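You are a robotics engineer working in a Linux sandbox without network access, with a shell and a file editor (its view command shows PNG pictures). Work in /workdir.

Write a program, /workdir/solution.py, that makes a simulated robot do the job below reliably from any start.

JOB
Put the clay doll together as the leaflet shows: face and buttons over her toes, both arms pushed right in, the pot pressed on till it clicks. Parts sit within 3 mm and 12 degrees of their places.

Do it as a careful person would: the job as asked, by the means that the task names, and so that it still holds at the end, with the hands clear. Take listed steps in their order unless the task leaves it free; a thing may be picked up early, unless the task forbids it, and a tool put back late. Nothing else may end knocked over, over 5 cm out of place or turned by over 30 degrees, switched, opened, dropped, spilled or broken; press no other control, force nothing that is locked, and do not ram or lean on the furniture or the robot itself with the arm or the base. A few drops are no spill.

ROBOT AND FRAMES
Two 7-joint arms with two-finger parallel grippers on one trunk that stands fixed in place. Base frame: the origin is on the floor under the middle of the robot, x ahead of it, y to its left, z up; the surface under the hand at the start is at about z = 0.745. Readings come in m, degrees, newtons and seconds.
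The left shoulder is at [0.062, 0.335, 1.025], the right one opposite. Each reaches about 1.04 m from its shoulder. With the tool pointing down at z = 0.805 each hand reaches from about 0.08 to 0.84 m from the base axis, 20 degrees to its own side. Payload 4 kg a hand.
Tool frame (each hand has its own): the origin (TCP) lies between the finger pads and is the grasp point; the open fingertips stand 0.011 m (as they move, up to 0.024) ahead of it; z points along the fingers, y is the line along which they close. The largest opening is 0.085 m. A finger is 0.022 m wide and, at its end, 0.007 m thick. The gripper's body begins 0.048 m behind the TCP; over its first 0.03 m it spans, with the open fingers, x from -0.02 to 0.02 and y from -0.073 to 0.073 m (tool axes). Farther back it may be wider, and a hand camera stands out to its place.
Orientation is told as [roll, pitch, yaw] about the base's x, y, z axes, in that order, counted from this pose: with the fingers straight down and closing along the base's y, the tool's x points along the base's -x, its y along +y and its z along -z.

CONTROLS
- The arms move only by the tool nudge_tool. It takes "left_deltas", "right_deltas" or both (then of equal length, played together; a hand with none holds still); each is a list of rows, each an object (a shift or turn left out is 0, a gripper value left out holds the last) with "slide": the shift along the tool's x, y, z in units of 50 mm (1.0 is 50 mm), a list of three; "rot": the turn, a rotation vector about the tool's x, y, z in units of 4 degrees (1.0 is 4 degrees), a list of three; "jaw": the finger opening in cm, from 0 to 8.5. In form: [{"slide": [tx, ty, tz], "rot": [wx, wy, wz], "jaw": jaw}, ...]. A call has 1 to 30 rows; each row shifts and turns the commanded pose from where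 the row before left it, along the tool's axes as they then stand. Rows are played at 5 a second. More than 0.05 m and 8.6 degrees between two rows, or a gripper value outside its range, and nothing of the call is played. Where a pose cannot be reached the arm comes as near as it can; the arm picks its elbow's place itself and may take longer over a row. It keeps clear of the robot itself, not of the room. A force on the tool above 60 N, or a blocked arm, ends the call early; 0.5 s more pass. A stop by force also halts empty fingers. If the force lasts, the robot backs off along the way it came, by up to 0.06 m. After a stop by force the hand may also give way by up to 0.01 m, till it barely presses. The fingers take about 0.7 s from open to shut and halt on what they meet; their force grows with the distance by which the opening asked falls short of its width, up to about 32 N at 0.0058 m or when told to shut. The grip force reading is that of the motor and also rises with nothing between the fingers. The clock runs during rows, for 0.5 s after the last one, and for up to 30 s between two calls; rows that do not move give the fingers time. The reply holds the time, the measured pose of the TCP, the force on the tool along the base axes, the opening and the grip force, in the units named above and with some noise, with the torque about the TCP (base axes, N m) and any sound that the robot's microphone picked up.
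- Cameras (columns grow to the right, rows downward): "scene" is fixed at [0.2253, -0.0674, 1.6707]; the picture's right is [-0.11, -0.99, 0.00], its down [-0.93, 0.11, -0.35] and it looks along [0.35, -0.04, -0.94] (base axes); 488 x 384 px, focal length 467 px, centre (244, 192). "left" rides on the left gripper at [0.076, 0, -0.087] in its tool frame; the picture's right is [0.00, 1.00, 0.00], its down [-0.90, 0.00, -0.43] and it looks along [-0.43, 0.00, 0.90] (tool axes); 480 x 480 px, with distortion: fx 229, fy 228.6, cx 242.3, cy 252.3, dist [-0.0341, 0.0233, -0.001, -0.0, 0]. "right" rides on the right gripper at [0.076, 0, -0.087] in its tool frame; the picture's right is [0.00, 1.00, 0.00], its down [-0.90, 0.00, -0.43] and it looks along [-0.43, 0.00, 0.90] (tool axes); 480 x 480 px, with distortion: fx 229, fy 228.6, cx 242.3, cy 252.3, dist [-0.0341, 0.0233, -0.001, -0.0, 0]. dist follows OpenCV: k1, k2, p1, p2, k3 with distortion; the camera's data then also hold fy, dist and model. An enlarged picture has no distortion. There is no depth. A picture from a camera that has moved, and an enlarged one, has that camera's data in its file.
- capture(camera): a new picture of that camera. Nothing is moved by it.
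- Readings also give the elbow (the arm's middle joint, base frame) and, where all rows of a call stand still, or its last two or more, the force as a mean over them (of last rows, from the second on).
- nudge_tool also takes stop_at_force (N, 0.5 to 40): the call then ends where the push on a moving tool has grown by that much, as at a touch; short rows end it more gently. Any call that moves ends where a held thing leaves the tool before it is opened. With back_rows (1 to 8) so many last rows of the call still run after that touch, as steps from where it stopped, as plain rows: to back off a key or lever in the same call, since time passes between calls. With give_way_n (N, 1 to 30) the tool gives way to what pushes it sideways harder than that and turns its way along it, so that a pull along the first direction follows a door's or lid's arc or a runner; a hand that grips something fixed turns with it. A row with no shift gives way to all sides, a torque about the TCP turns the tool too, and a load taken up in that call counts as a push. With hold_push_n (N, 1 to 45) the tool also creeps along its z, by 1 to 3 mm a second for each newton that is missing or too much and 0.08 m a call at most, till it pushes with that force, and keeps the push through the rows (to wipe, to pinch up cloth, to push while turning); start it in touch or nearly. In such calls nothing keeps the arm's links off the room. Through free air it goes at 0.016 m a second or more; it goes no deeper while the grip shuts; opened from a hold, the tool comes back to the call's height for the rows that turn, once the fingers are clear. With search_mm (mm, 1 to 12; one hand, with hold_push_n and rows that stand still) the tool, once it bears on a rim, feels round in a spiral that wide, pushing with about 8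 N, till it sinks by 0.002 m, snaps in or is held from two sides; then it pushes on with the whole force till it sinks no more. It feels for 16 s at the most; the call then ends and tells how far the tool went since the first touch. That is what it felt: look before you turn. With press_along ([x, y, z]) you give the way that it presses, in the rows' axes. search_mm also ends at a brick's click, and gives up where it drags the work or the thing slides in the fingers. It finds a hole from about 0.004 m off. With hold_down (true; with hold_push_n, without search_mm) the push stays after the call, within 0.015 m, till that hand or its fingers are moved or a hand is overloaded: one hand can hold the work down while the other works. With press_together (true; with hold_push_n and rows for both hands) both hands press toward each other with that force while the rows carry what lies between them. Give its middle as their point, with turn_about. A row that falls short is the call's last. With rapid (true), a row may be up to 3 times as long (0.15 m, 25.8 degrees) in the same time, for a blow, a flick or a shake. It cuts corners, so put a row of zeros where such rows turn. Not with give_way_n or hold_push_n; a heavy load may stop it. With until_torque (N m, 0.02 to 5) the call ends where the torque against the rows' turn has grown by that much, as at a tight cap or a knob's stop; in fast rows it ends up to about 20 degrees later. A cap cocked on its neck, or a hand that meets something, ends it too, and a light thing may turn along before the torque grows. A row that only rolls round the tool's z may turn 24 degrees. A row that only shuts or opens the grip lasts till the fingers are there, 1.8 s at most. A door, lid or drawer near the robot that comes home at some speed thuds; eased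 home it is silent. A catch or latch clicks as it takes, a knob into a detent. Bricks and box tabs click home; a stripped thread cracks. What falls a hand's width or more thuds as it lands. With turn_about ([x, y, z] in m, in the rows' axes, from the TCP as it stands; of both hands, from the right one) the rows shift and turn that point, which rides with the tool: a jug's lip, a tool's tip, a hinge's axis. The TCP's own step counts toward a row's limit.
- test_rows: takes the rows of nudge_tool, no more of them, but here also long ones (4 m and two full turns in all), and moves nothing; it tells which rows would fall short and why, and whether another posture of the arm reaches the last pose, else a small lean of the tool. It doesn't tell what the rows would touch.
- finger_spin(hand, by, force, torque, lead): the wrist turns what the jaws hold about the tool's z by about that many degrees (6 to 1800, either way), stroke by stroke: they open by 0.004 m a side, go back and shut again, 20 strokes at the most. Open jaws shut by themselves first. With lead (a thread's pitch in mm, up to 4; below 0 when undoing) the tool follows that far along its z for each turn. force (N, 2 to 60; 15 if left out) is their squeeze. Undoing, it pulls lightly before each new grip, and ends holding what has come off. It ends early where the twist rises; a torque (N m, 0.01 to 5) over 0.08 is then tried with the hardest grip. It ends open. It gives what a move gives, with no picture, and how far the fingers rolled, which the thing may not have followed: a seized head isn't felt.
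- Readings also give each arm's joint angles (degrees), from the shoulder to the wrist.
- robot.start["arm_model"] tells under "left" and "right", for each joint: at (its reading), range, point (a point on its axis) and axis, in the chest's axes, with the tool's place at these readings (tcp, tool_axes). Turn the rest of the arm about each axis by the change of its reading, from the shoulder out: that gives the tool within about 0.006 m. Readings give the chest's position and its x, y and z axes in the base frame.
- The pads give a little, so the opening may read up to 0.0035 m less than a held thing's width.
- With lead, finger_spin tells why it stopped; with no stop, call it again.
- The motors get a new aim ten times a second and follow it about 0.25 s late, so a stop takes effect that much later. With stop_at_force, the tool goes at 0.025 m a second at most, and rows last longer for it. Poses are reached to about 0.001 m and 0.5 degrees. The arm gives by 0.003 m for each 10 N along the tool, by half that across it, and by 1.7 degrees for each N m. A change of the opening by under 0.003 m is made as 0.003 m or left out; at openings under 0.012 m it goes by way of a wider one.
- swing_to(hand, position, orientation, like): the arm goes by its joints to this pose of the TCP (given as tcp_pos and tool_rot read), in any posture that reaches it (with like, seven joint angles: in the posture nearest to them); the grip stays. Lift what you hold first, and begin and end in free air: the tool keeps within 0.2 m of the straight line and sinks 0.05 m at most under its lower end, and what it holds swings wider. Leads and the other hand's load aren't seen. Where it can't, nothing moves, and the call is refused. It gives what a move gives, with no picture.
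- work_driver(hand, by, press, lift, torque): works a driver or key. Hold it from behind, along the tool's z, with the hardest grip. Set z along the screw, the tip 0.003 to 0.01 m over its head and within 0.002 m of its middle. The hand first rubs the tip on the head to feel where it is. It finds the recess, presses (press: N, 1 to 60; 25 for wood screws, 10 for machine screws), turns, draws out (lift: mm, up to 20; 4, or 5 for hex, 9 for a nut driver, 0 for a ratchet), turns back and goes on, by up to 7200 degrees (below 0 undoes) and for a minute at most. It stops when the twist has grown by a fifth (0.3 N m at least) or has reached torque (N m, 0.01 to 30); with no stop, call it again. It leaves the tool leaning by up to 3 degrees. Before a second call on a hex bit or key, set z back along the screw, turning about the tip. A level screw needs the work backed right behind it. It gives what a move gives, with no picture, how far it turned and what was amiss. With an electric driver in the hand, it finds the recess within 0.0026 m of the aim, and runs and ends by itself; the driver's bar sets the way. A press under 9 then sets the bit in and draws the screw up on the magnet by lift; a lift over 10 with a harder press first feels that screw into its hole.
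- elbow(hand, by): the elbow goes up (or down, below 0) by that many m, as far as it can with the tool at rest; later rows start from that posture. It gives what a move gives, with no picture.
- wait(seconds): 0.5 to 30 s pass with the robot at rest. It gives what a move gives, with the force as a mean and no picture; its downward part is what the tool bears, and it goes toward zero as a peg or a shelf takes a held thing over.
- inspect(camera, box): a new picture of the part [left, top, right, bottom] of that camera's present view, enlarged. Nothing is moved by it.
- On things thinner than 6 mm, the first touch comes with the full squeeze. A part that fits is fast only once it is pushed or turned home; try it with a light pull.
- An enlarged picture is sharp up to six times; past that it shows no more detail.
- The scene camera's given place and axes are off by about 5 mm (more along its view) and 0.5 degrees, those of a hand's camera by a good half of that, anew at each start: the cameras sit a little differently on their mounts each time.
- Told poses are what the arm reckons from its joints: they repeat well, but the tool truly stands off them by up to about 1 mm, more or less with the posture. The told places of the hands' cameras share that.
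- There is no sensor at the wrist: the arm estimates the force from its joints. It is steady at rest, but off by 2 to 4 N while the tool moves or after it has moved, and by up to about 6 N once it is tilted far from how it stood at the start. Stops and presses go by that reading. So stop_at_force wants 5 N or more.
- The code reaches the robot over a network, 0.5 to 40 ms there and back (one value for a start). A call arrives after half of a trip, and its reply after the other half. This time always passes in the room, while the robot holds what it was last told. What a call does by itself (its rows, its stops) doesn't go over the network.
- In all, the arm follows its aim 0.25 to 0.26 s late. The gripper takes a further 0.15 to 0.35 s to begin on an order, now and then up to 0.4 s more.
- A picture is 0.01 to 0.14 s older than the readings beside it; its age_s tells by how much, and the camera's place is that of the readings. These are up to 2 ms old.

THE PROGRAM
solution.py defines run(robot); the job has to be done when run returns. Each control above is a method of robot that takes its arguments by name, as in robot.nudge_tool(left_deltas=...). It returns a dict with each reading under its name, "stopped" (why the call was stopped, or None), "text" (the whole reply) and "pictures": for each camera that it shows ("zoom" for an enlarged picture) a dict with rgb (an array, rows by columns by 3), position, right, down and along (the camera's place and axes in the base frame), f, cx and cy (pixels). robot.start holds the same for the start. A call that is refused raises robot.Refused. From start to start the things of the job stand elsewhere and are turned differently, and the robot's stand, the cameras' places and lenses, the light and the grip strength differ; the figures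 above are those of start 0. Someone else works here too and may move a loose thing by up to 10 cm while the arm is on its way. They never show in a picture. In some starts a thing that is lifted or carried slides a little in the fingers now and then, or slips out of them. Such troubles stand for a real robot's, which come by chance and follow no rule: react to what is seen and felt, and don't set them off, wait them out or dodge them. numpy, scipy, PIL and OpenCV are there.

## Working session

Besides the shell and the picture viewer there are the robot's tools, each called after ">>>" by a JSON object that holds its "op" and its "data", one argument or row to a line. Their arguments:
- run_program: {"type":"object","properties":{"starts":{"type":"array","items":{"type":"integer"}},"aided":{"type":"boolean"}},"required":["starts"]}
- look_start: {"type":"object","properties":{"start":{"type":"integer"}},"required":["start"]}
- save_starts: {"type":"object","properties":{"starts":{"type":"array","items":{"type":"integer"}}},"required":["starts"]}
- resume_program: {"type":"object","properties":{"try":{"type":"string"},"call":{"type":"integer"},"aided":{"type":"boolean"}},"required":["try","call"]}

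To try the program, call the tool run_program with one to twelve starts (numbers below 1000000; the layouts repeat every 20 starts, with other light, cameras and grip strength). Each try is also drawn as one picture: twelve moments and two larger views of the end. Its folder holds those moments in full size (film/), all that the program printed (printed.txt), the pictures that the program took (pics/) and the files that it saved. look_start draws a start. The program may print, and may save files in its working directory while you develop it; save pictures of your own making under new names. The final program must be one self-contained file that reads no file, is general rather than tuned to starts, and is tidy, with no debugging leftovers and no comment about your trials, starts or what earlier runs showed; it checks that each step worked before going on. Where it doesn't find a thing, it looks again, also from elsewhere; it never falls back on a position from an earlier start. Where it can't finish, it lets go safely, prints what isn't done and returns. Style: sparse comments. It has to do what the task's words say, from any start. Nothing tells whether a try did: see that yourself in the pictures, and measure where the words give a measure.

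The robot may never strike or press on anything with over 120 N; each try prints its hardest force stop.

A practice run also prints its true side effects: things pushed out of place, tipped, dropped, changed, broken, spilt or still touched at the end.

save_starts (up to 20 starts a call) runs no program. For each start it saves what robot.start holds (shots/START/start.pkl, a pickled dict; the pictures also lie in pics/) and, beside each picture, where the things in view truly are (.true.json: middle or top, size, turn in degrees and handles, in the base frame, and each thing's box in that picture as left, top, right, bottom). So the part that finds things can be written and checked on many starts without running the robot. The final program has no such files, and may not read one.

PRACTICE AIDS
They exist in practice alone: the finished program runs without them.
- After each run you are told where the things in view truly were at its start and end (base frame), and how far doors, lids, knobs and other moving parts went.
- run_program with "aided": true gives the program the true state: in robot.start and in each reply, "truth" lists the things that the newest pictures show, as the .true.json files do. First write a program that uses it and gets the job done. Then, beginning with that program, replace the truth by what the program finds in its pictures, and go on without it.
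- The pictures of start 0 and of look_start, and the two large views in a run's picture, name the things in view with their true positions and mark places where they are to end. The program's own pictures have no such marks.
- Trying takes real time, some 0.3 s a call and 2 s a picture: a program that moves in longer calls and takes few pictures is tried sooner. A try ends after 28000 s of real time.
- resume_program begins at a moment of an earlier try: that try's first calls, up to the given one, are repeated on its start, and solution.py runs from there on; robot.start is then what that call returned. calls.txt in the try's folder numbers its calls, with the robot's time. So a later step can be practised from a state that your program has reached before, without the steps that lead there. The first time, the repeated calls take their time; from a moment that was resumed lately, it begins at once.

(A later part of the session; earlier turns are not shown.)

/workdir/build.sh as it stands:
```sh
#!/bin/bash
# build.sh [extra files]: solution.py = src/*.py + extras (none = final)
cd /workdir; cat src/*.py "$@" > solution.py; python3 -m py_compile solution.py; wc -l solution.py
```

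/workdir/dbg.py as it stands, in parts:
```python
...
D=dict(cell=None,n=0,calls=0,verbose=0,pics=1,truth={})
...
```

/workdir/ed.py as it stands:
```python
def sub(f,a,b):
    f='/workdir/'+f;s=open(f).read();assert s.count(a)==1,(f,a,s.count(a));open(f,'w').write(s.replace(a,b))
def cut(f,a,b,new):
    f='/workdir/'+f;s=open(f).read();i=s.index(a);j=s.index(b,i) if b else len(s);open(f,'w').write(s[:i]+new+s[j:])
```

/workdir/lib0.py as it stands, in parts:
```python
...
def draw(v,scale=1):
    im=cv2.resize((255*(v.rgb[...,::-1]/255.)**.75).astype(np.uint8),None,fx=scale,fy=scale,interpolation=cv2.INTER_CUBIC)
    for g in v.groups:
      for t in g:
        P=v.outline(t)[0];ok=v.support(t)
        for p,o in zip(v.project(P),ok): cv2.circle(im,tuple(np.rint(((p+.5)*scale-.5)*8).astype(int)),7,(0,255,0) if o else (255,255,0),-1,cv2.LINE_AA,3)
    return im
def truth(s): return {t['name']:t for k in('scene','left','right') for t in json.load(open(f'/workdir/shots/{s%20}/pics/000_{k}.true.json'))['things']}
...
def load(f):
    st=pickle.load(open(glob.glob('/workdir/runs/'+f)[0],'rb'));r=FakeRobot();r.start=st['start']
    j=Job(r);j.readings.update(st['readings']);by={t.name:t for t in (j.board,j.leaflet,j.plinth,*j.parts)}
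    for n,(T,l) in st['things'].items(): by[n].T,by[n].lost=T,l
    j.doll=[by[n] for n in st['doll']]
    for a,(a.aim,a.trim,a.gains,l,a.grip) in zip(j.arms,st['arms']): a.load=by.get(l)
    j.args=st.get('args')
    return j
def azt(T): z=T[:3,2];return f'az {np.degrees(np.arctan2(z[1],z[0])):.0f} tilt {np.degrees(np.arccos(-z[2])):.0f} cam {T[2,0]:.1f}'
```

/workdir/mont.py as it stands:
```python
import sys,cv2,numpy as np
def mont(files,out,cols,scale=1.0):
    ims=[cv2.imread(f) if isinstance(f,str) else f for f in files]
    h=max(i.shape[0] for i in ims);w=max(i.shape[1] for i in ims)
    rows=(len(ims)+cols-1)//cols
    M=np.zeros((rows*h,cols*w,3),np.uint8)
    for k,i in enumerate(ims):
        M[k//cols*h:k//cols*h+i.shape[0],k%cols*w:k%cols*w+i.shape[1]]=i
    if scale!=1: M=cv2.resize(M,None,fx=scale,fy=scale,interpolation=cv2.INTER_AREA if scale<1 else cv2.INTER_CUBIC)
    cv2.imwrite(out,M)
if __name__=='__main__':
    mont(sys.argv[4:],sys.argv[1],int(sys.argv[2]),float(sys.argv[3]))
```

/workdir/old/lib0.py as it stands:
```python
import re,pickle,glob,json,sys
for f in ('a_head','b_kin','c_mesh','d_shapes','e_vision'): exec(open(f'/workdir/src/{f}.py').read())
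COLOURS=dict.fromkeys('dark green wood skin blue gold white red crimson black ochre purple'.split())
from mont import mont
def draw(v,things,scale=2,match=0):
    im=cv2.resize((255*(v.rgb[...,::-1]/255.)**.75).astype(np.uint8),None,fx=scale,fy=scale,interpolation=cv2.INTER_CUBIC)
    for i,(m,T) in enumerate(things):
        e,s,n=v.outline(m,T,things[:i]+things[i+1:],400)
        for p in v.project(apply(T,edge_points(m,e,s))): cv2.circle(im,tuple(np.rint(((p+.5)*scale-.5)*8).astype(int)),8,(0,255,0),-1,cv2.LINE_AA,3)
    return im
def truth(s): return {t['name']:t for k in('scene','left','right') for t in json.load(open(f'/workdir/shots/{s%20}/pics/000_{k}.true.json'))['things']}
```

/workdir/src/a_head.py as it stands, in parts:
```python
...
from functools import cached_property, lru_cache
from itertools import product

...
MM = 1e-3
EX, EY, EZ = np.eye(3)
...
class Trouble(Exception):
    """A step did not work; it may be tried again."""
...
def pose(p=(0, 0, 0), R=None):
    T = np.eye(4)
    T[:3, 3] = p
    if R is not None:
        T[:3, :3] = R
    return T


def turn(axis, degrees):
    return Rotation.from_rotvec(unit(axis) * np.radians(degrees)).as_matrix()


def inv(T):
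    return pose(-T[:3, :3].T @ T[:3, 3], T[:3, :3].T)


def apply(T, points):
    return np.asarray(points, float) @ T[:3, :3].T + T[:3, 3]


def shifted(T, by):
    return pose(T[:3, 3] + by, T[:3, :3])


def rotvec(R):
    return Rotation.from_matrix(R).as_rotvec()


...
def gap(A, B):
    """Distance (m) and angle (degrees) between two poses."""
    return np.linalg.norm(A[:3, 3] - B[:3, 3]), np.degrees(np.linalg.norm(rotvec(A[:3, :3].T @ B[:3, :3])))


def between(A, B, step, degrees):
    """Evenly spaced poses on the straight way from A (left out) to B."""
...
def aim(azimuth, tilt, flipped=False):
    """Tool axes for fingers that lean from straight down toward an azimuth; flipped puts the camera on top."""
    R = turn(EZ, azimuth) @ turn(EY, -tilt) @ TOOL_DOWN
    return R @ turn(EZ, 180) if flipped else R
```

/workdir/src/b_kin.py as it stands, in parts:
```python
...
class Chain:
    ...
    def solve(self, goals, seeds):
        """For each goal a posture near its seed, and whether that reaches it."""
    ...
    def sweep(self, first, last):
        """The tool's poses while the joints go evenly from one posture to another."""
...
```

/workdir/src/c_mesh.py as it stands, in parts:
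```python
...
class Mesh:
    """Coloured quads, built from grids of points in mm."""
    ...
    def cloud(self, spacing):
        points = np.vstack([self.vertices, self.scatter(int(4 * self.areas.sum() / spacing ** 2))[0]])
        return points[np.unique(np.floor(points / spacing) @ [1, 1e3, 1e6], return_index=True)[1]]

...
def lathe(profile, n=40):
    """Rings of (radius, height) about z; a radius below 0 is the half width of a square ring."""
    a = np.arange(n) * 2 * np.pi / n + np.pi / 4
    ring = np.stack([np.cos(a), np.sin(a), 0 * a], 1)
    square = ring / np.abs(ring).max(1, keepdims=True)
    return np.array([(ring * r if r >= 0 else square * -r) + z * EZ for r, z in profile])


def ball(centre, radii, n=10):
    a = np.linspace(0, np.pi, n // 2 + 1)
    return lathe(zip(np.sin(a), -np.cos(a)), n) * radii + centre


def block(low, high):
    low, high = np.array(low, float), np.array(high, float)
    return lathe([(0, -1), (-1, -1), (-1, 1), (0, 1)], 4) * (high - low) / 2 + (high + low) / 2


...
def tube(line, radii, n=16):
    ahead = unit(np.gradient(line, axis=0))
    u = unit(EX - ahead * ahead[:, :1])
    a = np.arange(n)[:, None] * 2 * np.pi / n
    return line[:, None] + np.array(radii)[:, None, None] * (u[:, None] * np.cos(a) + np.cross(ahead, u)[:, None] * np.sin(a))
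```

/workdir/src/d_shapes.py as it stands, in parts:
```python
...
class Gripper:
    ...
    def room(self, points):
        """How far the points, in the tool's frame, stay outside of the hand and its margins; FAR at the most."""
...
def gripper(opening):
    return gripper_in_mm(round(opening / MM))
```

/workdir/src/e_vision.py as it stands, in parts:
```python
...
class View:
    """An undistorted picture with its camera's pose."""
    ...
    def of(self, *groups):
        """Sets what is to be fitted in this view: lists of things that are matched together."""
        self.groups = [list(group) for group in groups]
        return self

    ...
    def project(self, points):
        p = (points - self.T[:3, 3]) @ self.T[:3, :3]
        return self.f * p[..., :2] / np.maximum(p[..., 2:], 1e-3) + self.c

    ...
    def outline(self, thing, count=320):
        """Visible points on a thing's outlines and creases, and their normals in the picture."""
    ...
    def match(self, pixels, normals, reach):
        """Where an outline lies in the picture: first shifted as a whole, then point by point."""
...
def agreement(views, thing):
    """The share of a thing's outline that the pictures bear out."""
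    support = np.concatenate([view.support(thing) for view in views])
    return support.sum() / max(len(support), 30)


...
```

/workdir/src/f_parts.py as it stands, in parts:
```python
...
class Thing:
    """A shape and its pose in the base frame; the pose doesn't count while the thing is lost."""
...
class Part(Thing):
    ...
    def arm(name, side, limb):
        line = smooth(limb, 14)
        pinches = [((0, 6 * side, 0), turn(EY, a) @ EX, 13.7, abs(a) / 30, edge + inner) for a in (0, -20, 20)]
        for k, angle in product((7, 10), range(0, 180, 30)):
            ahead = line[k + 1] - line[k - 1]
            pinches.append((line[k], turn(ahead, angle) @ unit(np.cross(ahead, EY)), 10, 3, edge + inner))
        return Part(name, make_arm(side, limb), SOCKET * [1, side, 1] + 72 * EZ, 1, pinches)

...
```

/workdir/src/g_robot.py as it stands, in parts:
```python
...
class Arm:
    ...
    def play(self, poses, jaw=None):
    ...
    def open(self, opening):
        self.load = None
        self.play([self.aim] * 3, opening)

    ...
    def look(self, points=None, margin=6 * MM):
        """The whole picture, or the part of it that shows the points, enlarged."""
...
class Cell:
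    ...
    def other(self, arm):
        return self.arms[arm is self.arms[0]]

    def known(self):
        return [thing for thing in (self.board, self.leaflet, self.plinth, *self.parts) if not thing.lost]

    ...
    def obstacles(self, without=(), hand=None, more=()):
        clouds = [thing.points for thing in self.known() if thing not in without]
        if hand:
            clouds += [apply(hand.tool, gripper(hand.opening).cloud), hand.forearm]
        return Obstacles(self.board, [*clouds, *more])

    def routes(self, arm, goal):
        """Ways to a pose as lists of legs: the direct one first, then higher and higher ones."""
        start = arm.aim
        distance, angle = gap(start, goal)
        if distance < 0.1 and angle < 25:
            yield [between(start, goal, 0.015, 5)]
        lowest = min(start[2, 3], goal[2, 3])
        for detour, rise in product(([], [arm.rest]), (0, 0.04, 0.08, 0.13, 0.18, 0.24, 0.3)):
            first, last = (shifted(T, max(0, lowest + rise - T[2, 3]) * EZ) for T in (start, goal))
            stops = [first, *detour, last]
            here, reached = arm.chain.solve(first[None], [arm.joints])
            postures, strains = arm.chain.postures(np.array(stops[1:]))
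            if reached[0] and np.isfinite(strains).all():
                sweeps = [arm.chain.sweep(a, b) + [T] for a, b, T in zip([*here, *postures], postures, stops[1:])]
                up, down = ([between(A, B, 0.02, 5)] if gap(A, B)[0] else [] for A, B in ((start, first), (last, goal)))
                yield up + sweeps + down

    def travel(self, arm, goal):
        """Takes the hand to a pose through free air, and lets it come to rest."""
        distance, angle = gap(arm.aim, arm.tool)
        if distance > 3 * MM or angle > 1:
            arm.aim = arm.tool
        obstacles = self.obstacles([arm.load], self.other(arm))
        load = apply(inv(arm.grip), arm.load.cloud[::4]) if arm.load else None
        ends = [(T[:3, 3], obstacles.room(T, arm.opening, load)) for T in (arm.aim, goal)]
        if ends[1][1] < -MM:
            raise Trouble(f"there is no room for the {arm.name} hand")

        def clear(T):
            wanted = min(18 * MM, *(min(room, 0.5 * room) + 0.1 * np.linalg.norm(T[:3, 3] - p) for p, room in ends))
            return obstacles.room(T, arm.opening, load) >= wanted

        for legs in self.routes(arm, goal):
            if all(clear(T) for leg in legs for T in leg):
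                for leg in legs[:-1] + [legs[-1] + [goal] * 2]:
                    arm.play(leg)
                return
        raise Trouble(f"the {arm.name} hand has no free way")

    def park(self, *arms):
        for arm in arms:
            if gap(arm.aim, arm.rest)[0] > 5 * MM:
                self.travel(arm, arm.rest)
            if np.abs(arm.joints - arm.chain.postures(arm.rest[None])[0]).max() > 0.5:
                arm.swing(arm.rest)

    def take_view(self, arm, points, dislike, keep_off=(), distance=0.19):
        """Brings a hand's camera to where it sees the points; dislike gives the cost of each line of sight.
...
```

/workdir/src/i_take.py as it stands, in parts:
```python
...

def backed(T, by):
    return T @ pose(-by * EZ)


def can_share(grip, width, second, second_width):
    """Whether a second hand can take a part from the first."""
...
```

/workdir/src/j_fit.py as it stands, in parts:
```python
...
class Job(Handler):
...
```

```bash
cd /workdir; ./lg 016 550 592 ; ./py - <<'EOF'
from lib0 import *
j=load('016*/state_601.pkl');a=j.arms[1];goal=j.args[0];print(azt(goal),goal[:3,3],azt(a.aim),np.degrees(a.joints))
o=j.obstacles([None],j.arms[0]);print(o.room(goal,a.opening),o.room(a.aim,a.opening))
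for legs in j.routes(a,goal):
    print([[int(o.room(T,a.opening)*1000) for T in leg] for leg in legs][:4])
EOF
```

```text
[550 720s] GRASP raised arm left az -88 tilt 38 axis [-1. 0. 0.] centre in tool [9.34 0. 21.9]
[553 747s] travel left [626.38 -222.98 868.64] az -88 tilt 38 cam 0.6 [25. 65. -24. 47. -13. 49. 64.] [-3. 2. -11. 0. 14. -1. -7.] [0.04]
[554 747s] present 0.72 0.51 raised arm [629.03 -272.11 802.36] [-1.94 -0.08 0.51] d[0.93 -1.03 -0.5] yaw 0.0 tilt 2
[556 749s] present 0.64 0.38 raised arm [629.24 -271.66 802.43] [-1.76 -0.16 1.98] d[0.92 -0.67 -0.4] yaw 0.0 tilt 2
[561 754s] shut 0.0084 [2.2 -1.9 -1.3]
[564 757s] present 0.74 0.60 raised arm [628.1 -256.37 802.84] [-1.51 0.86 1.89] d[0.28 -0.49 0.03] yaw -2.0 tilt 2
[566 765s] travel right [469.31 -67.97 921.13] az 0 tilt 45 cam -0.7 [37. 25. -22. 126. 93. 44. 45.] [-8. 2. -11. -0. 1. 6. 1.] [0.18]
[567 765s] present 0.84 0.92 plinth [577.19 -83. 753.94] [0.01 0. -0.38] d[0.19 -1.02 -1.06] yaw 0.0 tilt 0
[571 773s] travel left [570.27 34.57 886.84] az -89 tilt 36 cam 0.6 [-6. 46. -32. 87. -19. 42. 89.] [-2. 1. -4. 0. 5. -1. -4.] [0.]
[575 773s] present 0.75 0.67 raised arm [572.3 7.31 849.16] [-0.28 -0.3 -3.25] d[0.51 -0.4 -0.51] yaw -5.0 tilt 1
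[575 773s] REL [-5.91 72.75 0.57] [-0.22 -0.34 -3.32] doll -0.4 d[1.37 -0.29 -0.05] yaw 0.0 tilt 0
[581 780s] present 0.51 0.55 raised arm [577.43 -50.95 850.43] [-0.44 0.84 0.64] d[0.76 -1.59 -0.25] yaw -4.0 tilt 2
[581 780s] REL [-0.69 14.64 2.09] [-0.4 0.78 0.45] doll -0.4 d[1.33 -0.47 -0.3] yaw 0.0 tilt 0
[585 783s] present 0.79 0.61 raised arm [578.27 -51.65 848.4] [-1.56 -1.51 -3.95] d[1.03 -0.72 -0.42] yaw -5.0 tilt 2
[585 783s] REL [0.02 13.87 -0.09] [-1.53 -1.58 -4.03] doll -0.4 d[1.37 -0.36 -0.12] yaw 0.0 tilt 0
[589 787s] present 0.80 0.59 raised arm [578.49 -52.08 847.76] [-0.38 -0.43 -1.05] d[0.4 -0.74 -0.92] yaw -1.0 tilt 1
[589 787s] REL [0.38 13.45 -0.69] [-0.37 -0.52 -1.34] doll -0.4 d[1.32 -0.36 -0.12] yaw 0.0 tilt 0
az 90 tilt 72 cam -1.0 [ 0.58 -0.13  0.86] az 0 tilt 45 cam -0.7 [ 37.2  25.3 -21.7 126.   92.5  44.2  45.2]
0.013683771271023671 0.025
[[22, 22, 18, 22, 25, 25, 25, 25, 25, 25, 25, 25, 25, 25, 25, 24, 20, 15, 11, 7, 4, 1, 0, -1, -1, -1, 0, 0, 3, 6, 9, 14, 12, 9, 7, 6, 7, 9, 3, 6, 2, -5, 9, 13]]
[[21, 21, 20, 23, 25, 25, 25, 25, 25, 25, 25, 25, 25, 25, 25, 25, 25, 25, 25, 22, 19, 17, 16, 15, 15, 16, 18, 20, 23, 25, 25, 25, 25, 25, 25, 25, 18, 10, 9, 3, -3, -6, 7, 12], [8, 8, 13]]
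[[13], [22, 22, 25, 25, 25, 25, 25, 25, 25, 25, 25, 25, 25, 25, 25, 25, 25, 25, 25, 25, 25, 25, 25, 25, 25, 25, 25, 25, 25, 25, 25, 25, 25, 25, 25, 25, 22, 14, 15, 8, 6, -5, 3, 18], [13, 12, 8, 13]]
[[14, 15, 23, 25], [25, 25, 25, 25, 25, 25, 25, 25, 25, 25, 25, 25, 25, 25, 25, 25, 25, 25, 25, 25, 25, 25, 25, 25, 25, 25, 25, 25, 25, 25, 25, 25, 25, 25, 25, 25, 25, 25, 22, 21, 16, 17, 25, 25, 25], [25, 22, 16, 12, 11, 8, 13]]
[[13, 18, 24, 25, 25, 25], [25, 25, 25, 25, 25, 25, 25, 25, 25, 25, 25, 25, 25, 25, 25, 25, 25, 25, 25, 25, 25, 25, 25, 25, 25, 25, 25, 25, 25, 25, 25, 25, 25, 25, 25, 21, 20, 22, 18, 17, 12, 9, 17, 25, 25, 25], [25, 25, 25, 25, 21, 16, 12, 11, 8, 13]]
[[13, 18, 24, 25, 25, 25, 25, 25, 25], [25, 25, 25, 25, 25, 25, 25, 25, 25, 25, 25, 25, 25, 25, 25, 25, 25, 25, 25, 25, 25, 25, 25, 25, 25, 25, 25, 25, 25, 25, 25, 25, 25, 25, 25, 25, 25, 25, 23, 19, 22, 25, 25, 25, 25, 25], [25, 25, 25, 25, 25, 25, 25, 22, 16, 12, 11, 8, 13]]
[[13, 18, 24, 25, 25, 25, 25, 25, 25, 25, 25, 25], [25, 25, 25, 25, 25, 25, 25, 25, 25, 25, 25, 25, 25, 25, 25, 25, 25, 25, 25, 25, 25, 25, 25, 25, 25, 25, 25, 25, 25, 25, 25, 25, 25, 25, 25, 25, 25, 25, 25, 25, 25, 25, 25, 25, 25, 25], [25, 25, 25, 25, 25, 25, 25, 25, 25, 24, 18, 13, 12, 8, 13]]
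[[20, 24, 25, 25, 25, 25, 25, 25, 25, 25, 25, 25, 25, 25, 25, 25, 25, 25, 25, 25, 25, 25, 25, 25], [25, 25, 25, 25, 25, 25, 25, 25, 25, 25, 25, 25, 25, 25, 25, 25, 25, 25, 25, 25, 25, 25, 21, 19, 16, 11, 8, 8, 10, 13]]
[[20, 24, 25, 25, 25, 25, 25, 25, 25, 25, 25, 25, 25, 25, 25, 25, 25, 25, 25, 25, 25, 25, 25, 25], [25, 25, 25, 25, 25, 25, 25, 25, 25, 25, 25, 25, 25, 25, 25, 25, 25, 25, 25, 25, 25, 25, 25, 25, 23, 19, 15, 12, 11, 13, 12], [8, 8, 13]]
[[13], [24, 25, 25, 25, 25, 25, 25, 25, 25, 25, 25, 25, 25, 25, 25, 25, 25, 25, 25, 25, 25, 25, 25, 25], [25, 25, 25, 25, 25, 25, 25, 25, 25, 25, 25, 25, 25, 25, 25, 25, 25, 25, 25, 25, 25, 25, 25, 25, 25, 25, 25, 24, 21, 19, 18, 18], [13, 12, 8, 13]]
[[14, 15, 23, 25], [25, 25, 25, 25, 25, 25, 25, 25, 25, 25, 25, 25, 25, 25, 25, 25, 25, 25, 25, 25, 25, 25, 25], [25, 25, 25, 25, 25, 25, 25, 25, 25, 25, 25, 25, 25, 25, 25, 25, 25, 25, 25, 25, 25, 25, 25, 25, 25, 25, 25, 25, 25], [25, 22, 16, 12, 11, 8, 13]]
[[13, 18, 24, 25, 25, 25], [25, 25, 25, 25, 25, 25, 25, 25, 25, 25, 25, 25, 25, 25, 25, 25, 25, 25, 25, 25, 25, 25], [25, 25, 25, 25, 25, 25, 25, 25, 25, 25, 25, 25, 25, 25, 25, 25, 25, 25, 25, 25, 25, 25, 25, 25, 25, 25, 25, 25], [25, 25, 25, 25, 21, 16, 12, 11, 8, 13]]
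[[13, 18, 24, 25, 25, 25, 25, 25, 25], [25, 25, 25, 25, 25, 25, 25, 25, 25, 25, 25, 25, 25, 25, 25, 25, 25, 25, 25, 25, 25], [25, 25, 25, 25, 25, 25, 25, 25, 25, 25, 25, 25, 25, 25, 25, 25, 25, 25, 25, 25, 25, 25, 25, 25, 25, 25, 25, 25, 25], [25, 25, 25, 25, 25, 25, 25, 22, 16, 12, 11, 8, 13]]
[[13, 18, 24, 25, 25, 25, 25, 25, 25, 25, 25, 25], [25, 25, 25, 25, 25, 25, 25, 25, 25, 25, 25, 25, 25, 25, 25, 25, 25, 25, 25, 25], [25, 25, 25, 25, 25, 25, 25, 25, 25, 25, 25, 25, 25, 25, 25, 25, 25, 25, 25, 25, 25, 25, 25, 25, 25, 25, 25, 25, 25, 25, 25], [25, 25, 25, 25, 25, 25, 25, 25, 25, 24, 18, 13, 12, 8, 13]]
```

```bash
cd /workdir; R=$PWD/runs/016_start0; ./py - <<'EOF'
import cv2,glob,numpy as np
from mont import mont
ims=[]
for g in ('014*/d0057*raised*','016*/d0554*','016*/d0556*','016*/d0564*','016*/d0581*raised*','014*/d0057*lower*'):
    im=cv2.imread(glob.glob('runs/'+g)[0]);ims+=[im[:,k:k+480] for k in range(0,im.shape[1],480)]
mont(ims[:8],'/tmp/a.png',4,0.85)
EOF
```

```text
(no output)
```

View /tmp/a.png

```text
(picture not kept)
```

```bash
cd /workdir
cat tune.py; ls runs/009_start11 | head -8; ls runs/009_start11/v*.pkl | wc -l
```

```text
exec(open('lib0.py').read())
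src=open('shapes_t.py').read()
X={};PR={}
def par(k,v,s):
    v=np.atleast_1d(np.array(v,float));X.setdefault(k,v.copy());PR[k]=(v,np.ones(len(v))*s)
try: X=pickle.load(open('tune_state.pkl','rb'))
except FileNotFoundError: pass
import os
for k in os.environ.get('RESET','').split(): X.pop(('shape',k),0)
code='';names=[]
gv=[]
def gsub(mm): gv.append(float(mm.group(1)));return f"X['hole'][{len(gv)}]"
src=re.sub(r'G\((-?[\d.]+)\)',gsub,src)
if len(X.get('hole',[]))!=len(gv)+1: X.pop('hole',0)
for chunk in re.split(r'(?=^def )',src,flags=re.M):
    m=re.match(r'def make_(\w+)\(\)',chunk)
    if m:
        vals=[]
        def sub(mm): vals.append(float(mm.group(1)));return f"X['shape','{m.group(1)}'][{len(vals)-1}]"
        chunk=re.sub(r'F\((-?[\d.]+)\)',sub,chunk);names.append(m.group(1))
        if len(X.get(('shape',m.group(1)),vals))!=len(vals): X.pop(('shape',m.group(1)))
        par(('shape',m.group(1)),vals,[8 if m.group(1)=='head' and abs(v)>35 else 2 for v in vals])
    code+=chunk
par('hole',[3.3]+gv,1);PEG=11
exec(code.replace('HOLE',"X['hole'][0]"))
mk=lambda n:globals()['make_'+n]()
S6=lambda t,r:[t*MM]*3+[np.radians(r)]*3
def tip(w): return .0107+np.sqrt(.0575**2-(w/2-.0056)**2)-.044
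views=[]
def addrun(run,truth):
    tr={t['name']:t for t in truth};o=tr['doll plinth']['centre']
    par((run,'board'),[o[0],o[1],.755,0,0,0],[.0004,.0004,.0001,1e-5,1e-5,.002])
    for n in('head','pot'):
        t=tr['doll '+n];R=turn(EZ,t['yaw']+90);c=np.array(t['centre'])-R@([.005,0,.017] if n=='head' else [0,0,.012]);c[2]=.755
        if t['tilt']==0: par((run,n),[*c,*rotvec(R)],[.001,.001,.00005,1e-4,1e-4,.006])
for d in ['009_start11','010_start15','010_start16']:
    for f in sorted(glob.glob(f'runs/{d}/v*.pkl')):
        r=pickle.load(open(f,'rb'))
        if r['tag']=='wide': continue
        v=View(r['pic'],hand=r['hand']);v.run=d;v.tag=r['tag'];v.tool=r['T'][r['hand']];v.w=r['w'][r['hand']];views.append(v)
    s=d.split('start')[1];addrun(d,sum((json.load(open(f'shots/{s}/pics/000_{c}.true.json'))['things'] for c in('scene','left','right')),[]))
for n,tag in {5:'skirt',6:'bodice',7:'necklace',8:'belt',14:'skirt',15:'bodice',16:'necklace',17:'belt',23:'plinth',28:'plinth',29:'plinth',35:'arms',36:'pad',37:'head',38:'pot',44:'arms',45:'arms',46:'arms',47:'head',48:'pot',51:'pad',52:'head'}.items():
    p=json.load(open(f'runs/003_start2/pics/{n:03d}_zoom.json'));p['rgb']=cv2.imread(f'runs/003_start2/pics/{n:03d}_zoom.png')[...,::-1]
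    v=View(p,hand='left' if n<30 else 'right');v.run='003';v.tag=tag;views.append(v)
addrun('003',json.load(open(f'shots/2/pics/000_scene.true.json'))['things'])
st=0;prev=None
for v in views:
    v.T0=v.T.copy()
    if prev is None or gap(prev,v.T0)[0]>.003: st+=1
    prev=v.T0;v.st=('st',st);par(v.st,np.zeros(6),S6(.5,.06));par((v.run,v.hand),np.zeros(6),S6(2.5,.3))
par('raisedT',[.05,-.187,.0477,-.035,0,0],[2e-5,1e-4,3e-4,1e-3,.02,1e-3]);par('loweredT',[.05,-.213,.0477,.03,0,0],[2e-5,1e-4,3e-4,1e-3,1e-3,1e-3])
SPOT=dict(skirt=(50,125,8),bodice=(50,205,8),necklace=(-55,125,8),belt=(-55,205,8),pad=(-55,-205,8),plinth=(0,0,0),stand=(50,-200,0))
def objs(v):
    if v.tag=='fingers': return [('finger',0),('finger',180)]
    if v.tag=='arms': return [('raised',0),('lowered',0),('stand',0)]
    if v.tag in('head','pot') and (v.run,v.tag) not in PR: return []
    return [(v.tag,0)]
def opose(v,n,a):
    if n=='finger': return v.tool@pose(R=turn(EZ,a))@pose([0,v.w/2,tip(v.w)]),[]
    if n in('head','pot'): return twist(X[v.run,n]),[(v.run,n)]
    B=twist(X[v.run,'board'])
    if n in SPOT: return B@pose(np.array(SPOT[n])*MM),[(v.run,'board')]
    return B@twist(X[n+'T']),[(v.run,'board'),n+'T']
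def cam(v):
    v.T=v.T0@twist(X[v.run,v.hand])
    if v.tag=='fingers': return [(v.run,v.hand)]
    v.T=v.T@twist(X[v.st]);return [(v.run,v.hand),v.st]
def step(reach,shape=True,only=None):
    M={n:mk(n) for n in names};D={}
    for n in names:
        for k in (('shape',n),'hole'):
            for i in range(len(X[k])):
                X[k][i]+=.01;D[n,k,i]=mk(n).vertices;X[k][i]-=.01
    off={};N=0
    for k in PR: off[k]=N;N+=len(X[k])
    blocks=[];stat={}
    for v in views:
        ck=cam(v);th=[(M[n],opose(v,n,a)[0]) for n,a in objs(v)]
        for i,(n,a) in enumerate(objs(v)):
            if only and n not in only: continue
            T,ok=opose(v,n,a);oth=th[:i]+th[i+1:]+[(M[q],opose(v,q,0)[0]) for q in('skirt','bodice') if q!=n and n!='finger']
            e,s,nr=v.outline(M[n],T,oth)
            if len(e)<20: continue
            P=edge_points(M[n],e,s);px=v.project(apply(T,P));scale=v.f/np.linalg.norm(apply(T,P.mean(0))-v.T[:3,3])
            tg,w=v.match(px,nr,reach*MM*scale)
            f=lambda P:((v.project(apply(opose(v,n,a)[0],P))-tg)*nr).sum(1)
            r=f(P);J=[];idx=[]
            for k in ck+ok:
                for j in range(6): X[k][j]+=1e-6;cam(v);J.append((f(P)-r)/1e-6);X[k][j]-=1e-6;idx.append(off[k]+j)
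            cam(v)
            if shape:
              for k in (('shape',n),'hole'):
                for j in range(len(X[k])):
                    en=D[n,k,j][M[n].edges[e]];J.append((f(en[:,0]*(1-s)+en[:,1]*s)-r)/.01);idx.append(off[k]+j)
            blocks.append((r,np.array(J).T,np.array(idx),w,n))
    d=np.zeros(N)
    for it in range(8):
        H=np.zeros((N,N));g=np.zeros(N);stat={}
        for r,J,idx,w,n in blocks:
            rr=r+J@d[idx];ww=w/(1+(rr/max(.7,10*reach*.5**it))**2)*.2
            H[np.ix_(idx,idx)]+=J.T@(J*ww[:,None]);g[idx]+=J.T@(r*ww);stat.setdefault(n,[]).append(np.mean((np.abs(rr)<1)&(w>.4)))
        for k,(m,s) in PR.items():
            i=off[k]+np.arange(len(m));H[i,i]+=1/s**2
            if shape or k[0]!='shape': g[i]+=(X[k]-m)/s**2
        d=-np.linalg.solve(H,g)
    for k in PR: X[k]+=d[off[k]:off[k]+len(X[k])]
    print(reach,{n:f'{np.mean(s):.2f}/{min(s):.2f}' for n,s in stat.items()},flush=True)
def show(tags,runs=None,scale=1,cols=4,out='/tmp/a.png',sel=None):
    M={n:mk(n) for n in names};ims=[]
    for v in views:
        if v.tag in tags and objs(v) and(not runs or v.run[:3]+v.run[-2:] in runs): cam(v);ims.append(draw(v,[(M[n],opose(v,n,a)[0]) for n,a in objs(v)],scale))
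    mont([ims[i] for i in sel] if sel else ims,out,cols)
def save():
    pickle.dump(X,open('tune_state.pkl','wb'))
def report(*ns):
    np.set_printoptions(precision=2,suppress=True,linewidth=200)
    for k in PR:
        if k[0]=='shape' and(not ns or k[1] in ns) or k=='hole': print(k,X[k])
        elif not ns and (k[1] in HANDS or k in('raisedT','loweredT')): print(k,X[k]*([1000]*3+[57.3]*3))
exec(sys.argv[1])
calls.txt
film
film.png
pics
printed.txt
solution.py
v000.pkl
v001.pkl
40
```

```bash
cd /workdir; cat > /tmp/e.py <<'EOF'
from ed import *
cut('src/g_robot.py','    def routes(self, arm, goal):','    def park(self','''    def routes(self, arm, goal):
        """Ways to a pose as lists of legs: the direct one first, then wider and wider ones."""
        start = arm.aim
        distance, angle = gap(start, goal)
        if distance < 0.1 and angle < 25:
            yield [between(start, goal, 0.015, 5)]
        lowest = min(start[2, 3], goal[2, 3])
        for detour, rise, back in product(([], [arm.rest]), (0, 0.04, 0.08, 0.13, 0.18, 0.24, 0.3), (0, 0.05)):
            ends = [[backed(T, back)] * (back > 0) for T in (start, goal)]
            for end, T in zip(ends, (backed(start, back), backed(goal, back))):
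                end += [shifted(T, (lowest + rise - T[2, 3]) * EZ)] * bool(T[2, 3] < lowest + rise)
            leaving, coming = [start, *ends[0]], [*ends[1][::-1], goal]
            here, reached = arm.chain.solve(leaving[-1][None], [arm.joints])
            stops = [*detour, coming[0]]
            postures, strains = arm.chain.postures(np.array(stops))
            if reached[0] and np.isfinite(strains).all():
                up, down = ([between(A, B, 0.02, 5) for A, B in zip(way, way[1:])] for way in (leaving, coming))
                yield up + [arm.chain.sweep(a, b) + [T] for a, b, T in zip([*here, *postures], postures, stops)] + down

    def travel(self, arm, goal):
        """Takes the hand to a pose through free air, and lets it come to rest."""
        distance, angle = gap(arm.aim, arm.tool)
        if distance > 3 * MM or angle > 1.5:
            arm.aim = arm.tool
        obstacles = self.obstacles([arm.load], self.other(arm))
        load = apply(inv(arm.grip), arm.load.cloud[::4]) if arm.load else None
        ends = [(T[:3, 3], obstacles.room(T, arm.opening, load)) for T in (arm.aim, goal)]
        if ends[1][1] < -MM:
            raise Trouble(f"there is no room for the {arm.name} hand")

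        def tightness(T):
            wanted = min(18 * MM, *(room + 0.1 * np.linalg.norm(T[:3, 3] - p) for p, room in ends))
            return (wanted - obstacles.room(T, arm.opening, load)) / (max(wanted, 0) + 2 * MM)

        best, route = 0.75, None
        for legs in self.routes(arm, goal):
            poses = sum(legs, [])
            passed = list(takewhile(lambda value: value < best, map(tightness, poses)))
            if len(passed) == len(poses):
                best, route = max(passed), legs
            if best < 0.3:
                break
        if not route:
            raise Trouble(f"the {arm.name} hand has no free way")
        for leg in route[:-1] + [route[-1] + [goal] * 2]:
            arm.play(leg)

''')
sub('src/a_head.py','import product','import product, takewhile')
sub('src/i_take.py','''def backed(T, by):
    return T @ pose(-by * EZ)


''','')
sub('src/a_head.py','def rotvec(R):','''def backed(T, by):
    return T @ pose(-by * EZ)


def rotvec(R):''')
EOF
./py /tmp/e.py; mv tune.py tune_state.* shapes_t.py base.py exp_base.py last.sh old/ 2>/dev/null
cat > exp.py <<'EOF'
def keep(v,tag):
    pickle.dump(dict(rgb=v.rgb,f=v.f,cx=v.c[0]+.5,cy=v.c[1]+.5,T=v.T,gains=v.gains,hands=[(a.opening,a.tool) for a in D['cell'].arms],things={t.name:t.T for t in D['cell'].known()},truth=D['truth']),open(f"v{D['calls']:04d}_{tag}.pkl",'wb'))
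def run(robot):
    j=Job(robot);a=j.arms[1]
    for az,tilt in ((0,5),(0,45),(0,75),(30,65),(60,40),(90,65),(130,40),(180,35),(-40,50),(-80,35)):
        want=aim(az,tilt)[:,2];pts=np.vstack([p.points for p in j.parts[7:]])
        with suppress(Trouble):
            j.take_view(a,pts[::9],lambda r:40*(1-r@want))
            keep(a.look(pts,8*MM),'stand');keep(a.look(j.parts[8].points,6*MM),'stand')
    j.park(a)
EOF
./build.sh dbg.py exp.py
```

```text
1708 solution.py
```

>>> {"op": "resume_program", "data": {
  "try": "015_start0",
  "call": 550,
  "aided": true
}}

```text
start 0: the program ran to its end; ended at 793 s after 46 calls; force stops 0; side effects: none; picture: runs/017_start0/film.png
truly, at the start (base frame, m): doll skirt middle [0.628, 0.04, 0.788], turned -90.0 degrees; doll belt middle [0.523, 0.12, 0.767], turned -90.0 degrees; doll bodice middle [0.628, 0.12, 0.779], turned -90.0 degrees; doll necklace middle [0.523, 0.04, 0.766], turned -90.0 degrees; doll head middle [0.48, -0.193, 0.772], turned 12.0 degrees; head pad middle [0.523, -0.29, 0.766], turned -90.0 degrees; raised arm middle [0.628, -0.264, 0.83], turned -90.0 degrees; lowered arm middle [0.62, -0.303, 0.789], turned -90.0 degrees; doll pot middle [0.681, -0.128, 0.767], turned -16.0 degrees; doll plinth middle [0.578, -0.085, 0.835], turned -90.0 degrees; doll board middle [0.578, -0.085, 0.778], turned -90.0 degrees
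truly, at the end (base frame, m): doll skirt middle [0.578, -0.085, 0.794], turned -91.0 degrees; doll belt middle [0.578, -0.085, 0.823], turned -90.0 degrees; doll bodice middle [0.578, -0.085, 0.843], turned -90.0 degrees; doll head middle [0.583, -0.085, 0.883], turned -91.0 degrees; head pad middle [0.578, -0.085, 0.903], turned -91.0 degrees; raised arm middle [0.628, -0.264, 0.83], turned -90.0 degrees; lowered arm middle [0.62, -0.303, 0.789], turned -90.0 degrees; doll pot middle [0.578, -0.085, 0.92], turned -15.0 degrees; doll plinth middle [0.578, -0.085, 0.835], turned -90.0 degrees; doll board middle [0.578, -0.085, 0.778], turned -90.0 degrees; orange t-shirt middle [0.721, 0.355, 0.777], its own corners (two of the hem, then the upper outer ends) [[0.642, 0.35, 0.746], [0.714, 0.358, 0.746], [0.77, 0.256, 0.746], [0.666, 0.432, 0.746]], the middle of its top edge [0.805, 0.332, 0.75], 20% lying open
restored /workdir/runs/015_start0/state_550.pkl
[551 723s]   travel right [ 641.56 -307.73  888.2 ] az 120 tilt 25 cam 0.4 [-15.  58. -19.  49.  -5.  88. 123.] [-3.  1. -8. -0.  6.  0. -3.] [0.]
[556 730s]   travel right [ 584.86 -280.48  883.76] az 0 tilt 25 cam -0.4 [ -4.  28. -15. 112.  34.  19. 142.] [-11.   2. -15.  -1.  17.   5. -15.] [0.15]
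[559 733s]   travel right [ 545.13 -323.98  859.62] az -30 tilt 45 cam -0.7 [ 65.  50.  67. 132.  44. -15.  80.] [-58. -16. -85.  -2.  65.  61. -52.] [0.16]
[565 749s]   travel right [ 570.05 -312.5   865.31] az 30 tilt 45 cam -0.7 [  18.   40.   48.  129. -108.   61.  -40.] [-43.  -7. -61.  -2.  -9. -34.  19.] [0.12]
[568 753s]   travel right [ 611.73 -304.15  889.7 ] az 60 tilt 15 cam -0.3 [ 25.  45.  53.  88. -55.  69. -77.] [-38.  -8. -66.  -2.  47. -19. -35.] [0.]
[573 758s]   travel right [ 625.23 -334.01  875.55] az 90 tilt 35 cam -0.6 [ -0.  54.  36.  72. -59.  88. -44.] [-25.  -2. -52.  -2.  36. -18. -21.] [0.]
[578 763s]   travel right [ 644.51 -300.31  889.7 ] az 135 tilt 15 cam -0.3 [ 12.  57.  38.  53. -38.  92. -26.] [-22.  -1. -58.  -2.  43.  -7. -23.] [0.]
[583 768s]   travel right [ 683.45 -228.99  878.67] az 135 tilt 5 cam -0.1 [ 21.  58.  40.  51. -37.  84. -35.] [-22.  -2. -61.  -1.  51.  -6. -25.] [0.]
[589 780s]   travel right [ 609.41 -202.5   877.08] az 0 tilt 15 cam -0.3 [ 13.  35.  -3.  94.   9.  38. 158.] [-19.   5. -31.  -1.  30.   7. -23.] [0.14]
[592 787s]   travel right [ 565.11 -231.66  878.34] az 45 tilt 5 cam 0.1 [ 26.  36.  27.  92. -24.  53.  55.] [-38.   3. -61.  -2.  46.  -0. -39.] [0.]
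[595 790s]   travel right [ 450. -270. 1040.] az 75 tilt 20 cam 0.3 [  9.  10.  19. 101. -25.  70.  93.] [-42.   2. -50.  -1.  10.  -4. -10.] [0.]
```

```bash
cd /workdir; cat > tune2.py <<'EOF'
from lib0 import *
import os
j=load('015*/state_550.pkl')
X=dict(rk=[0,7,1.15,0,17.3,16,0,16.95,36,0,9.5,57.2],lk=[-1.65,-7,-2,.25,-13.45,-10,-5,-15.35,-21,-15.9,-11.3,-27.9],r=[4.5,3.8,4.4],bang=[.80,.85,4.7,.76,.83,4.7],
  sl=[4.85,6.35,6.87,6.2,4.15,13.4],blk=[9,13,57],home=[13,47.8,1.9,47.8,1.9,0,0])
S=dict(rk=[.01,1,1]*4,lk=1,r=1,bang=[.03,.03,1]*2,sl=1,blk=3,home=[2,1,.3,1,.3,1,1])
X={k:np.array(v,float) for k,v in X.items()};X0={k:v.copy() for k,v in X.items()}
def arm(side,k,b,z,sag,roll):
    sp=CubicSpline(np.linspace(0,1,4),k.reshape(4,3));line=sp(np.linspace(0,1,14));along=turn(EX,-90*side).T;s=X['sl']
    g=[(lathe([(0,0),(s[0],0),(s[1],2.5),(s[2],6),(s[3],9),(s[4],12),(0,s[5])],24)@along,'crimson'),(tube(line,np.linspace(*X['r'][:2],14)),'skin'),(ball(line[-1],X['r'][2],16),'skin'),(tube(sp(b[:2]),[b[2]]*2),'gold')]
    return Mesh(*[(p@(turn(EX,-sag*side)@turn(EY,roll)).T+[50,-200+side*X['home'][0],z],c) for p,c in g])
def meshes():
    h=X['home'];b=X['blk']
    return [arm(1,X['rk'],X['bang'][:3],h[1],h[2],h[5]),arm(-1,X['lk'],X['bang'][3:],h[3],h[4],h[6]),Mesh((block((50-b[0],-200-b[1],0),(50+b[0],-200+b[1],b[2])),'wood'))]
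B=pose([.578,-.085,.755]);things=[Thing('t',m,T=B) for m in meshes()];views=[]
for f in sorted(glob.glob('runs/017*/v*.pkl')):
    r=pickle.load(open(f,'rb'));views.append(View(r,r['T'],r['gains'],[(gripper(w),T) for w,T in r['hands']]).of(things))
if os.path.exists('/tmp/t2.pkl'):
    X,Ts=pickle.load(open('/tmp/t2.pkl','rb'))
    for v,v.T in zip(views,Ts): pass
keys=[(k,i) for k in X for i in range(len(X[k]))]
def step(reach):
    for t,m in zip(things,meshes()): t.mesh=m
    Dv=[]
    for k,i in keys: X[k][i]+=1e-3;Dv.append([(m.vertices-t.mesh.vertices)/1e-3 for m,t in zip(meshes(),things)]);X[k][i]-=1e-3
    n=len(keys);N=n+3*len(views)//2;Js=[];E=[];W=[]
    for vi,v in enumerate(views):
        for ti,t in enumerate(things):
            P,nr=v.outline(t)
            if len(P)<15: continue
            px=v.project(P);sc=(P-v.T[:3,3])@v.T[:3,2]/v.f;fo,w=v.match(px,nr,reach*MM/np.median(sc))
            g=np.column_stack([nr,-((px-v.c)*nr).sum(1)/v.f])@v.T[:3,:3].T
            near=cKDTree(apply(B,t.mesh.vertices)).query(P)[1];J=np.zeros((len(P),N))
            J[:,:n]=np.stack([(d[ti][near]*g).sum(1) for d in Dv],1)*1000;J[:,n+3*(vi//2):n+3*(vi//2)+3]=-g
            Js.append(J);E.append(((px-fo)*nr).sum(1)*sc*1000);W.append(w)
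    J,E,W=np.vstack(Js),np.concatenate(E),np.concatenate(W)
    st=np.r_[[(np.ones(len(X[k]))*S[k])[i]**-2. for k,i in keys],np.ones(N-n)];off=np.r_[[X[k][i]-X0[k][i] for k,i in keys],np.zeros(N-n)];d=np.zeros(N)
    for it in range(8):
        wd=max(.15,reach*.6**it);w=.15*W/(wd**2+(E+J@d)**2);d=-np.linalg.solve(J.T@(J*w[:,None])+np.diag(st),J.T@(E*w)+st*off)
    for (k,i),x in zip(keys,d): X[k][i]+=x
    for vi,v in enumerate(views): v.T=shifted(v.T,d[n+3*(vi//2):n+3*(vi//2)+3]*MM)
    for t,m in zip(things,meshes()): t.mesh=m
    print(reach,np.array([agreement(views,t) for t in things]),flush=True)
for r in eval(sys.argv[1]): step(r)
pickle.dump((X,[v.T for v in views]),open('/tmp/t2.pkl','wb'))
np.set_printoptions(precision=3)
for k in X: print(k,X[k])
mont([draw(v) for v in views[2:18:2]],'/tmp/a.png',4,.8)
EOF
rm -f /tmp/t2.pkl; time ./py tune2.py "[3,1.5,1,1,.7,.7,.4,.4,.3]"
```

```text
3 [0.62 0.72 0.97]
1.5 [0.64 0.79 0.97]
1 [0.64 0.8  0.97]
1 [0.66 0.81 0.97]
0.7 [0.65 0.81 0.97]
0.7 [0.65 0.81 0.97]
0.4 [0.66 0.81 0.97]
0.4 [0.66 0.81 0.97]
0.3 [0.66 0.81 0.97]
rk [ 0.001  6.518  0.092 -0.003 17.208 16.311 -0.006 16.911 35.772  0.005  9.611 56.596]
lk [ -0.964  -8.117  -2.447   0.008 -13.293 -10.332  -4.393 -15.254 -19.751 -16.098 -11.099 -27.679]
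r [4.354 3.738 4.456]
bang [0.828 0.874 4.408 0.852 0.852 4.557]
sl [ 5.136  6.494  6.909  6.086  3.543 12.821]
blk [ 8.985 12.965 56.689]
home [13.019 47.6    1.793 47.591  1.95  -0.659 -0.372]
real	0m6.566s
user	0m6.078s
sys	0m0.257s
```

View /tmp/a.png

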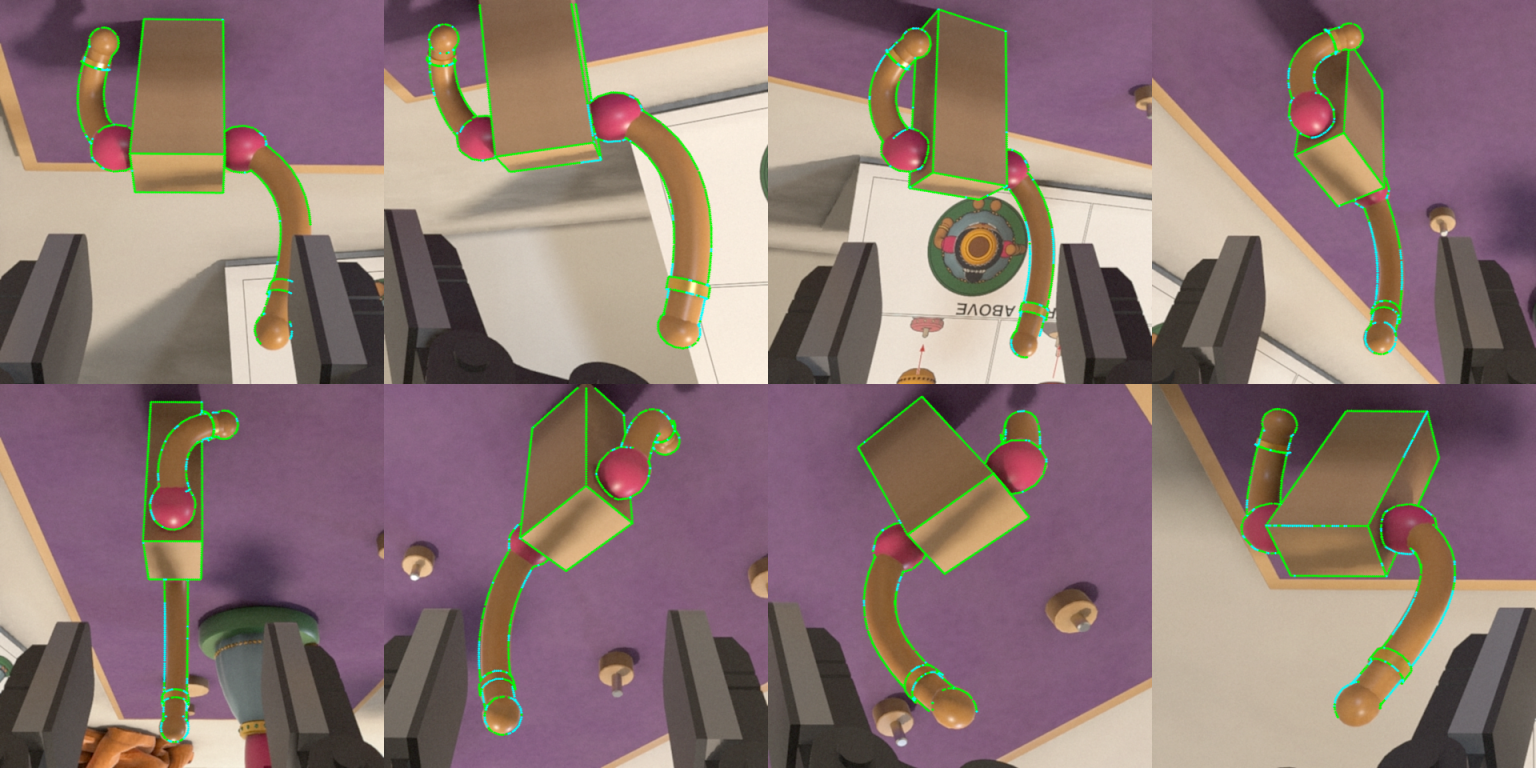

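```bash
cd /workdir; sed -i 's/rk=\[.01,1,1\]\*4/rk=[2,1,1]*4/; s/home=\[2,1,.3,1,.3,1,1\]/home=[2,1,.3,1,.3,.001,.001]/; s/bang=\[.80,.85,4.7,.76,.83,4.7\]/bang=[.828,.874,4.5,.78,.85,4.5]/; s/bang=\[.03,.03,1\]\*2/bang=[.004,.004,1]*2/' tune2.py; rm /tmp/t2.pkl; ./py tune2.py "[3,1.5,1,1,.7,.7,.4,.4,.3]" | tail -9; ./py - <<'EOF'
from lib0 import *
t=truth(0)
for k in('raised arm','lowered arm'):print({a:b for a,b in t[k].items() if a!='box'})
EOF
```

```text
0.4 [0.82 0.81 0.97]
0.3 [0.82 0.81 0.97]
rk [ 0.126  6.796  0.111 -0.506 17.252 16.42  -1.025 16.989 35.429  0.052  9.537 56.642]
lk [ -2.066  -7.175  -1.228  -0.338 -14.211 -12.681  -6.476 -14.839 -21.909 -15.919 -11.055 -27.753]
r [4.305 3.656 4.405]
bang [0.83  0.874 4.339 0.789 0.844 4.48 ]
sl [ 5.104  6.512  6.886  6.065  3.485 12.803]
blk [ 8.962 12.946 56.593]
home [13.01  47.528  1.778 47.512  1.989 -0.    -0.   ]
{'name': 'raised arm', 'centre': [0.628, -0.264, 0.83], 'size': [0.034, 0.014, 0.069], 'yaw': -90.0, 'tilt': 2, 'foot_top_z': [0.795, 0.865]}
{'name': 'lowered arm', 'centre': [0.62, -0.303, 0.789], 'size': [0.032, 0.03, 0.041], 'yaw': -90.0, 'tilt': 2, 'foot_top_z': [0.768, 0.81]}
```

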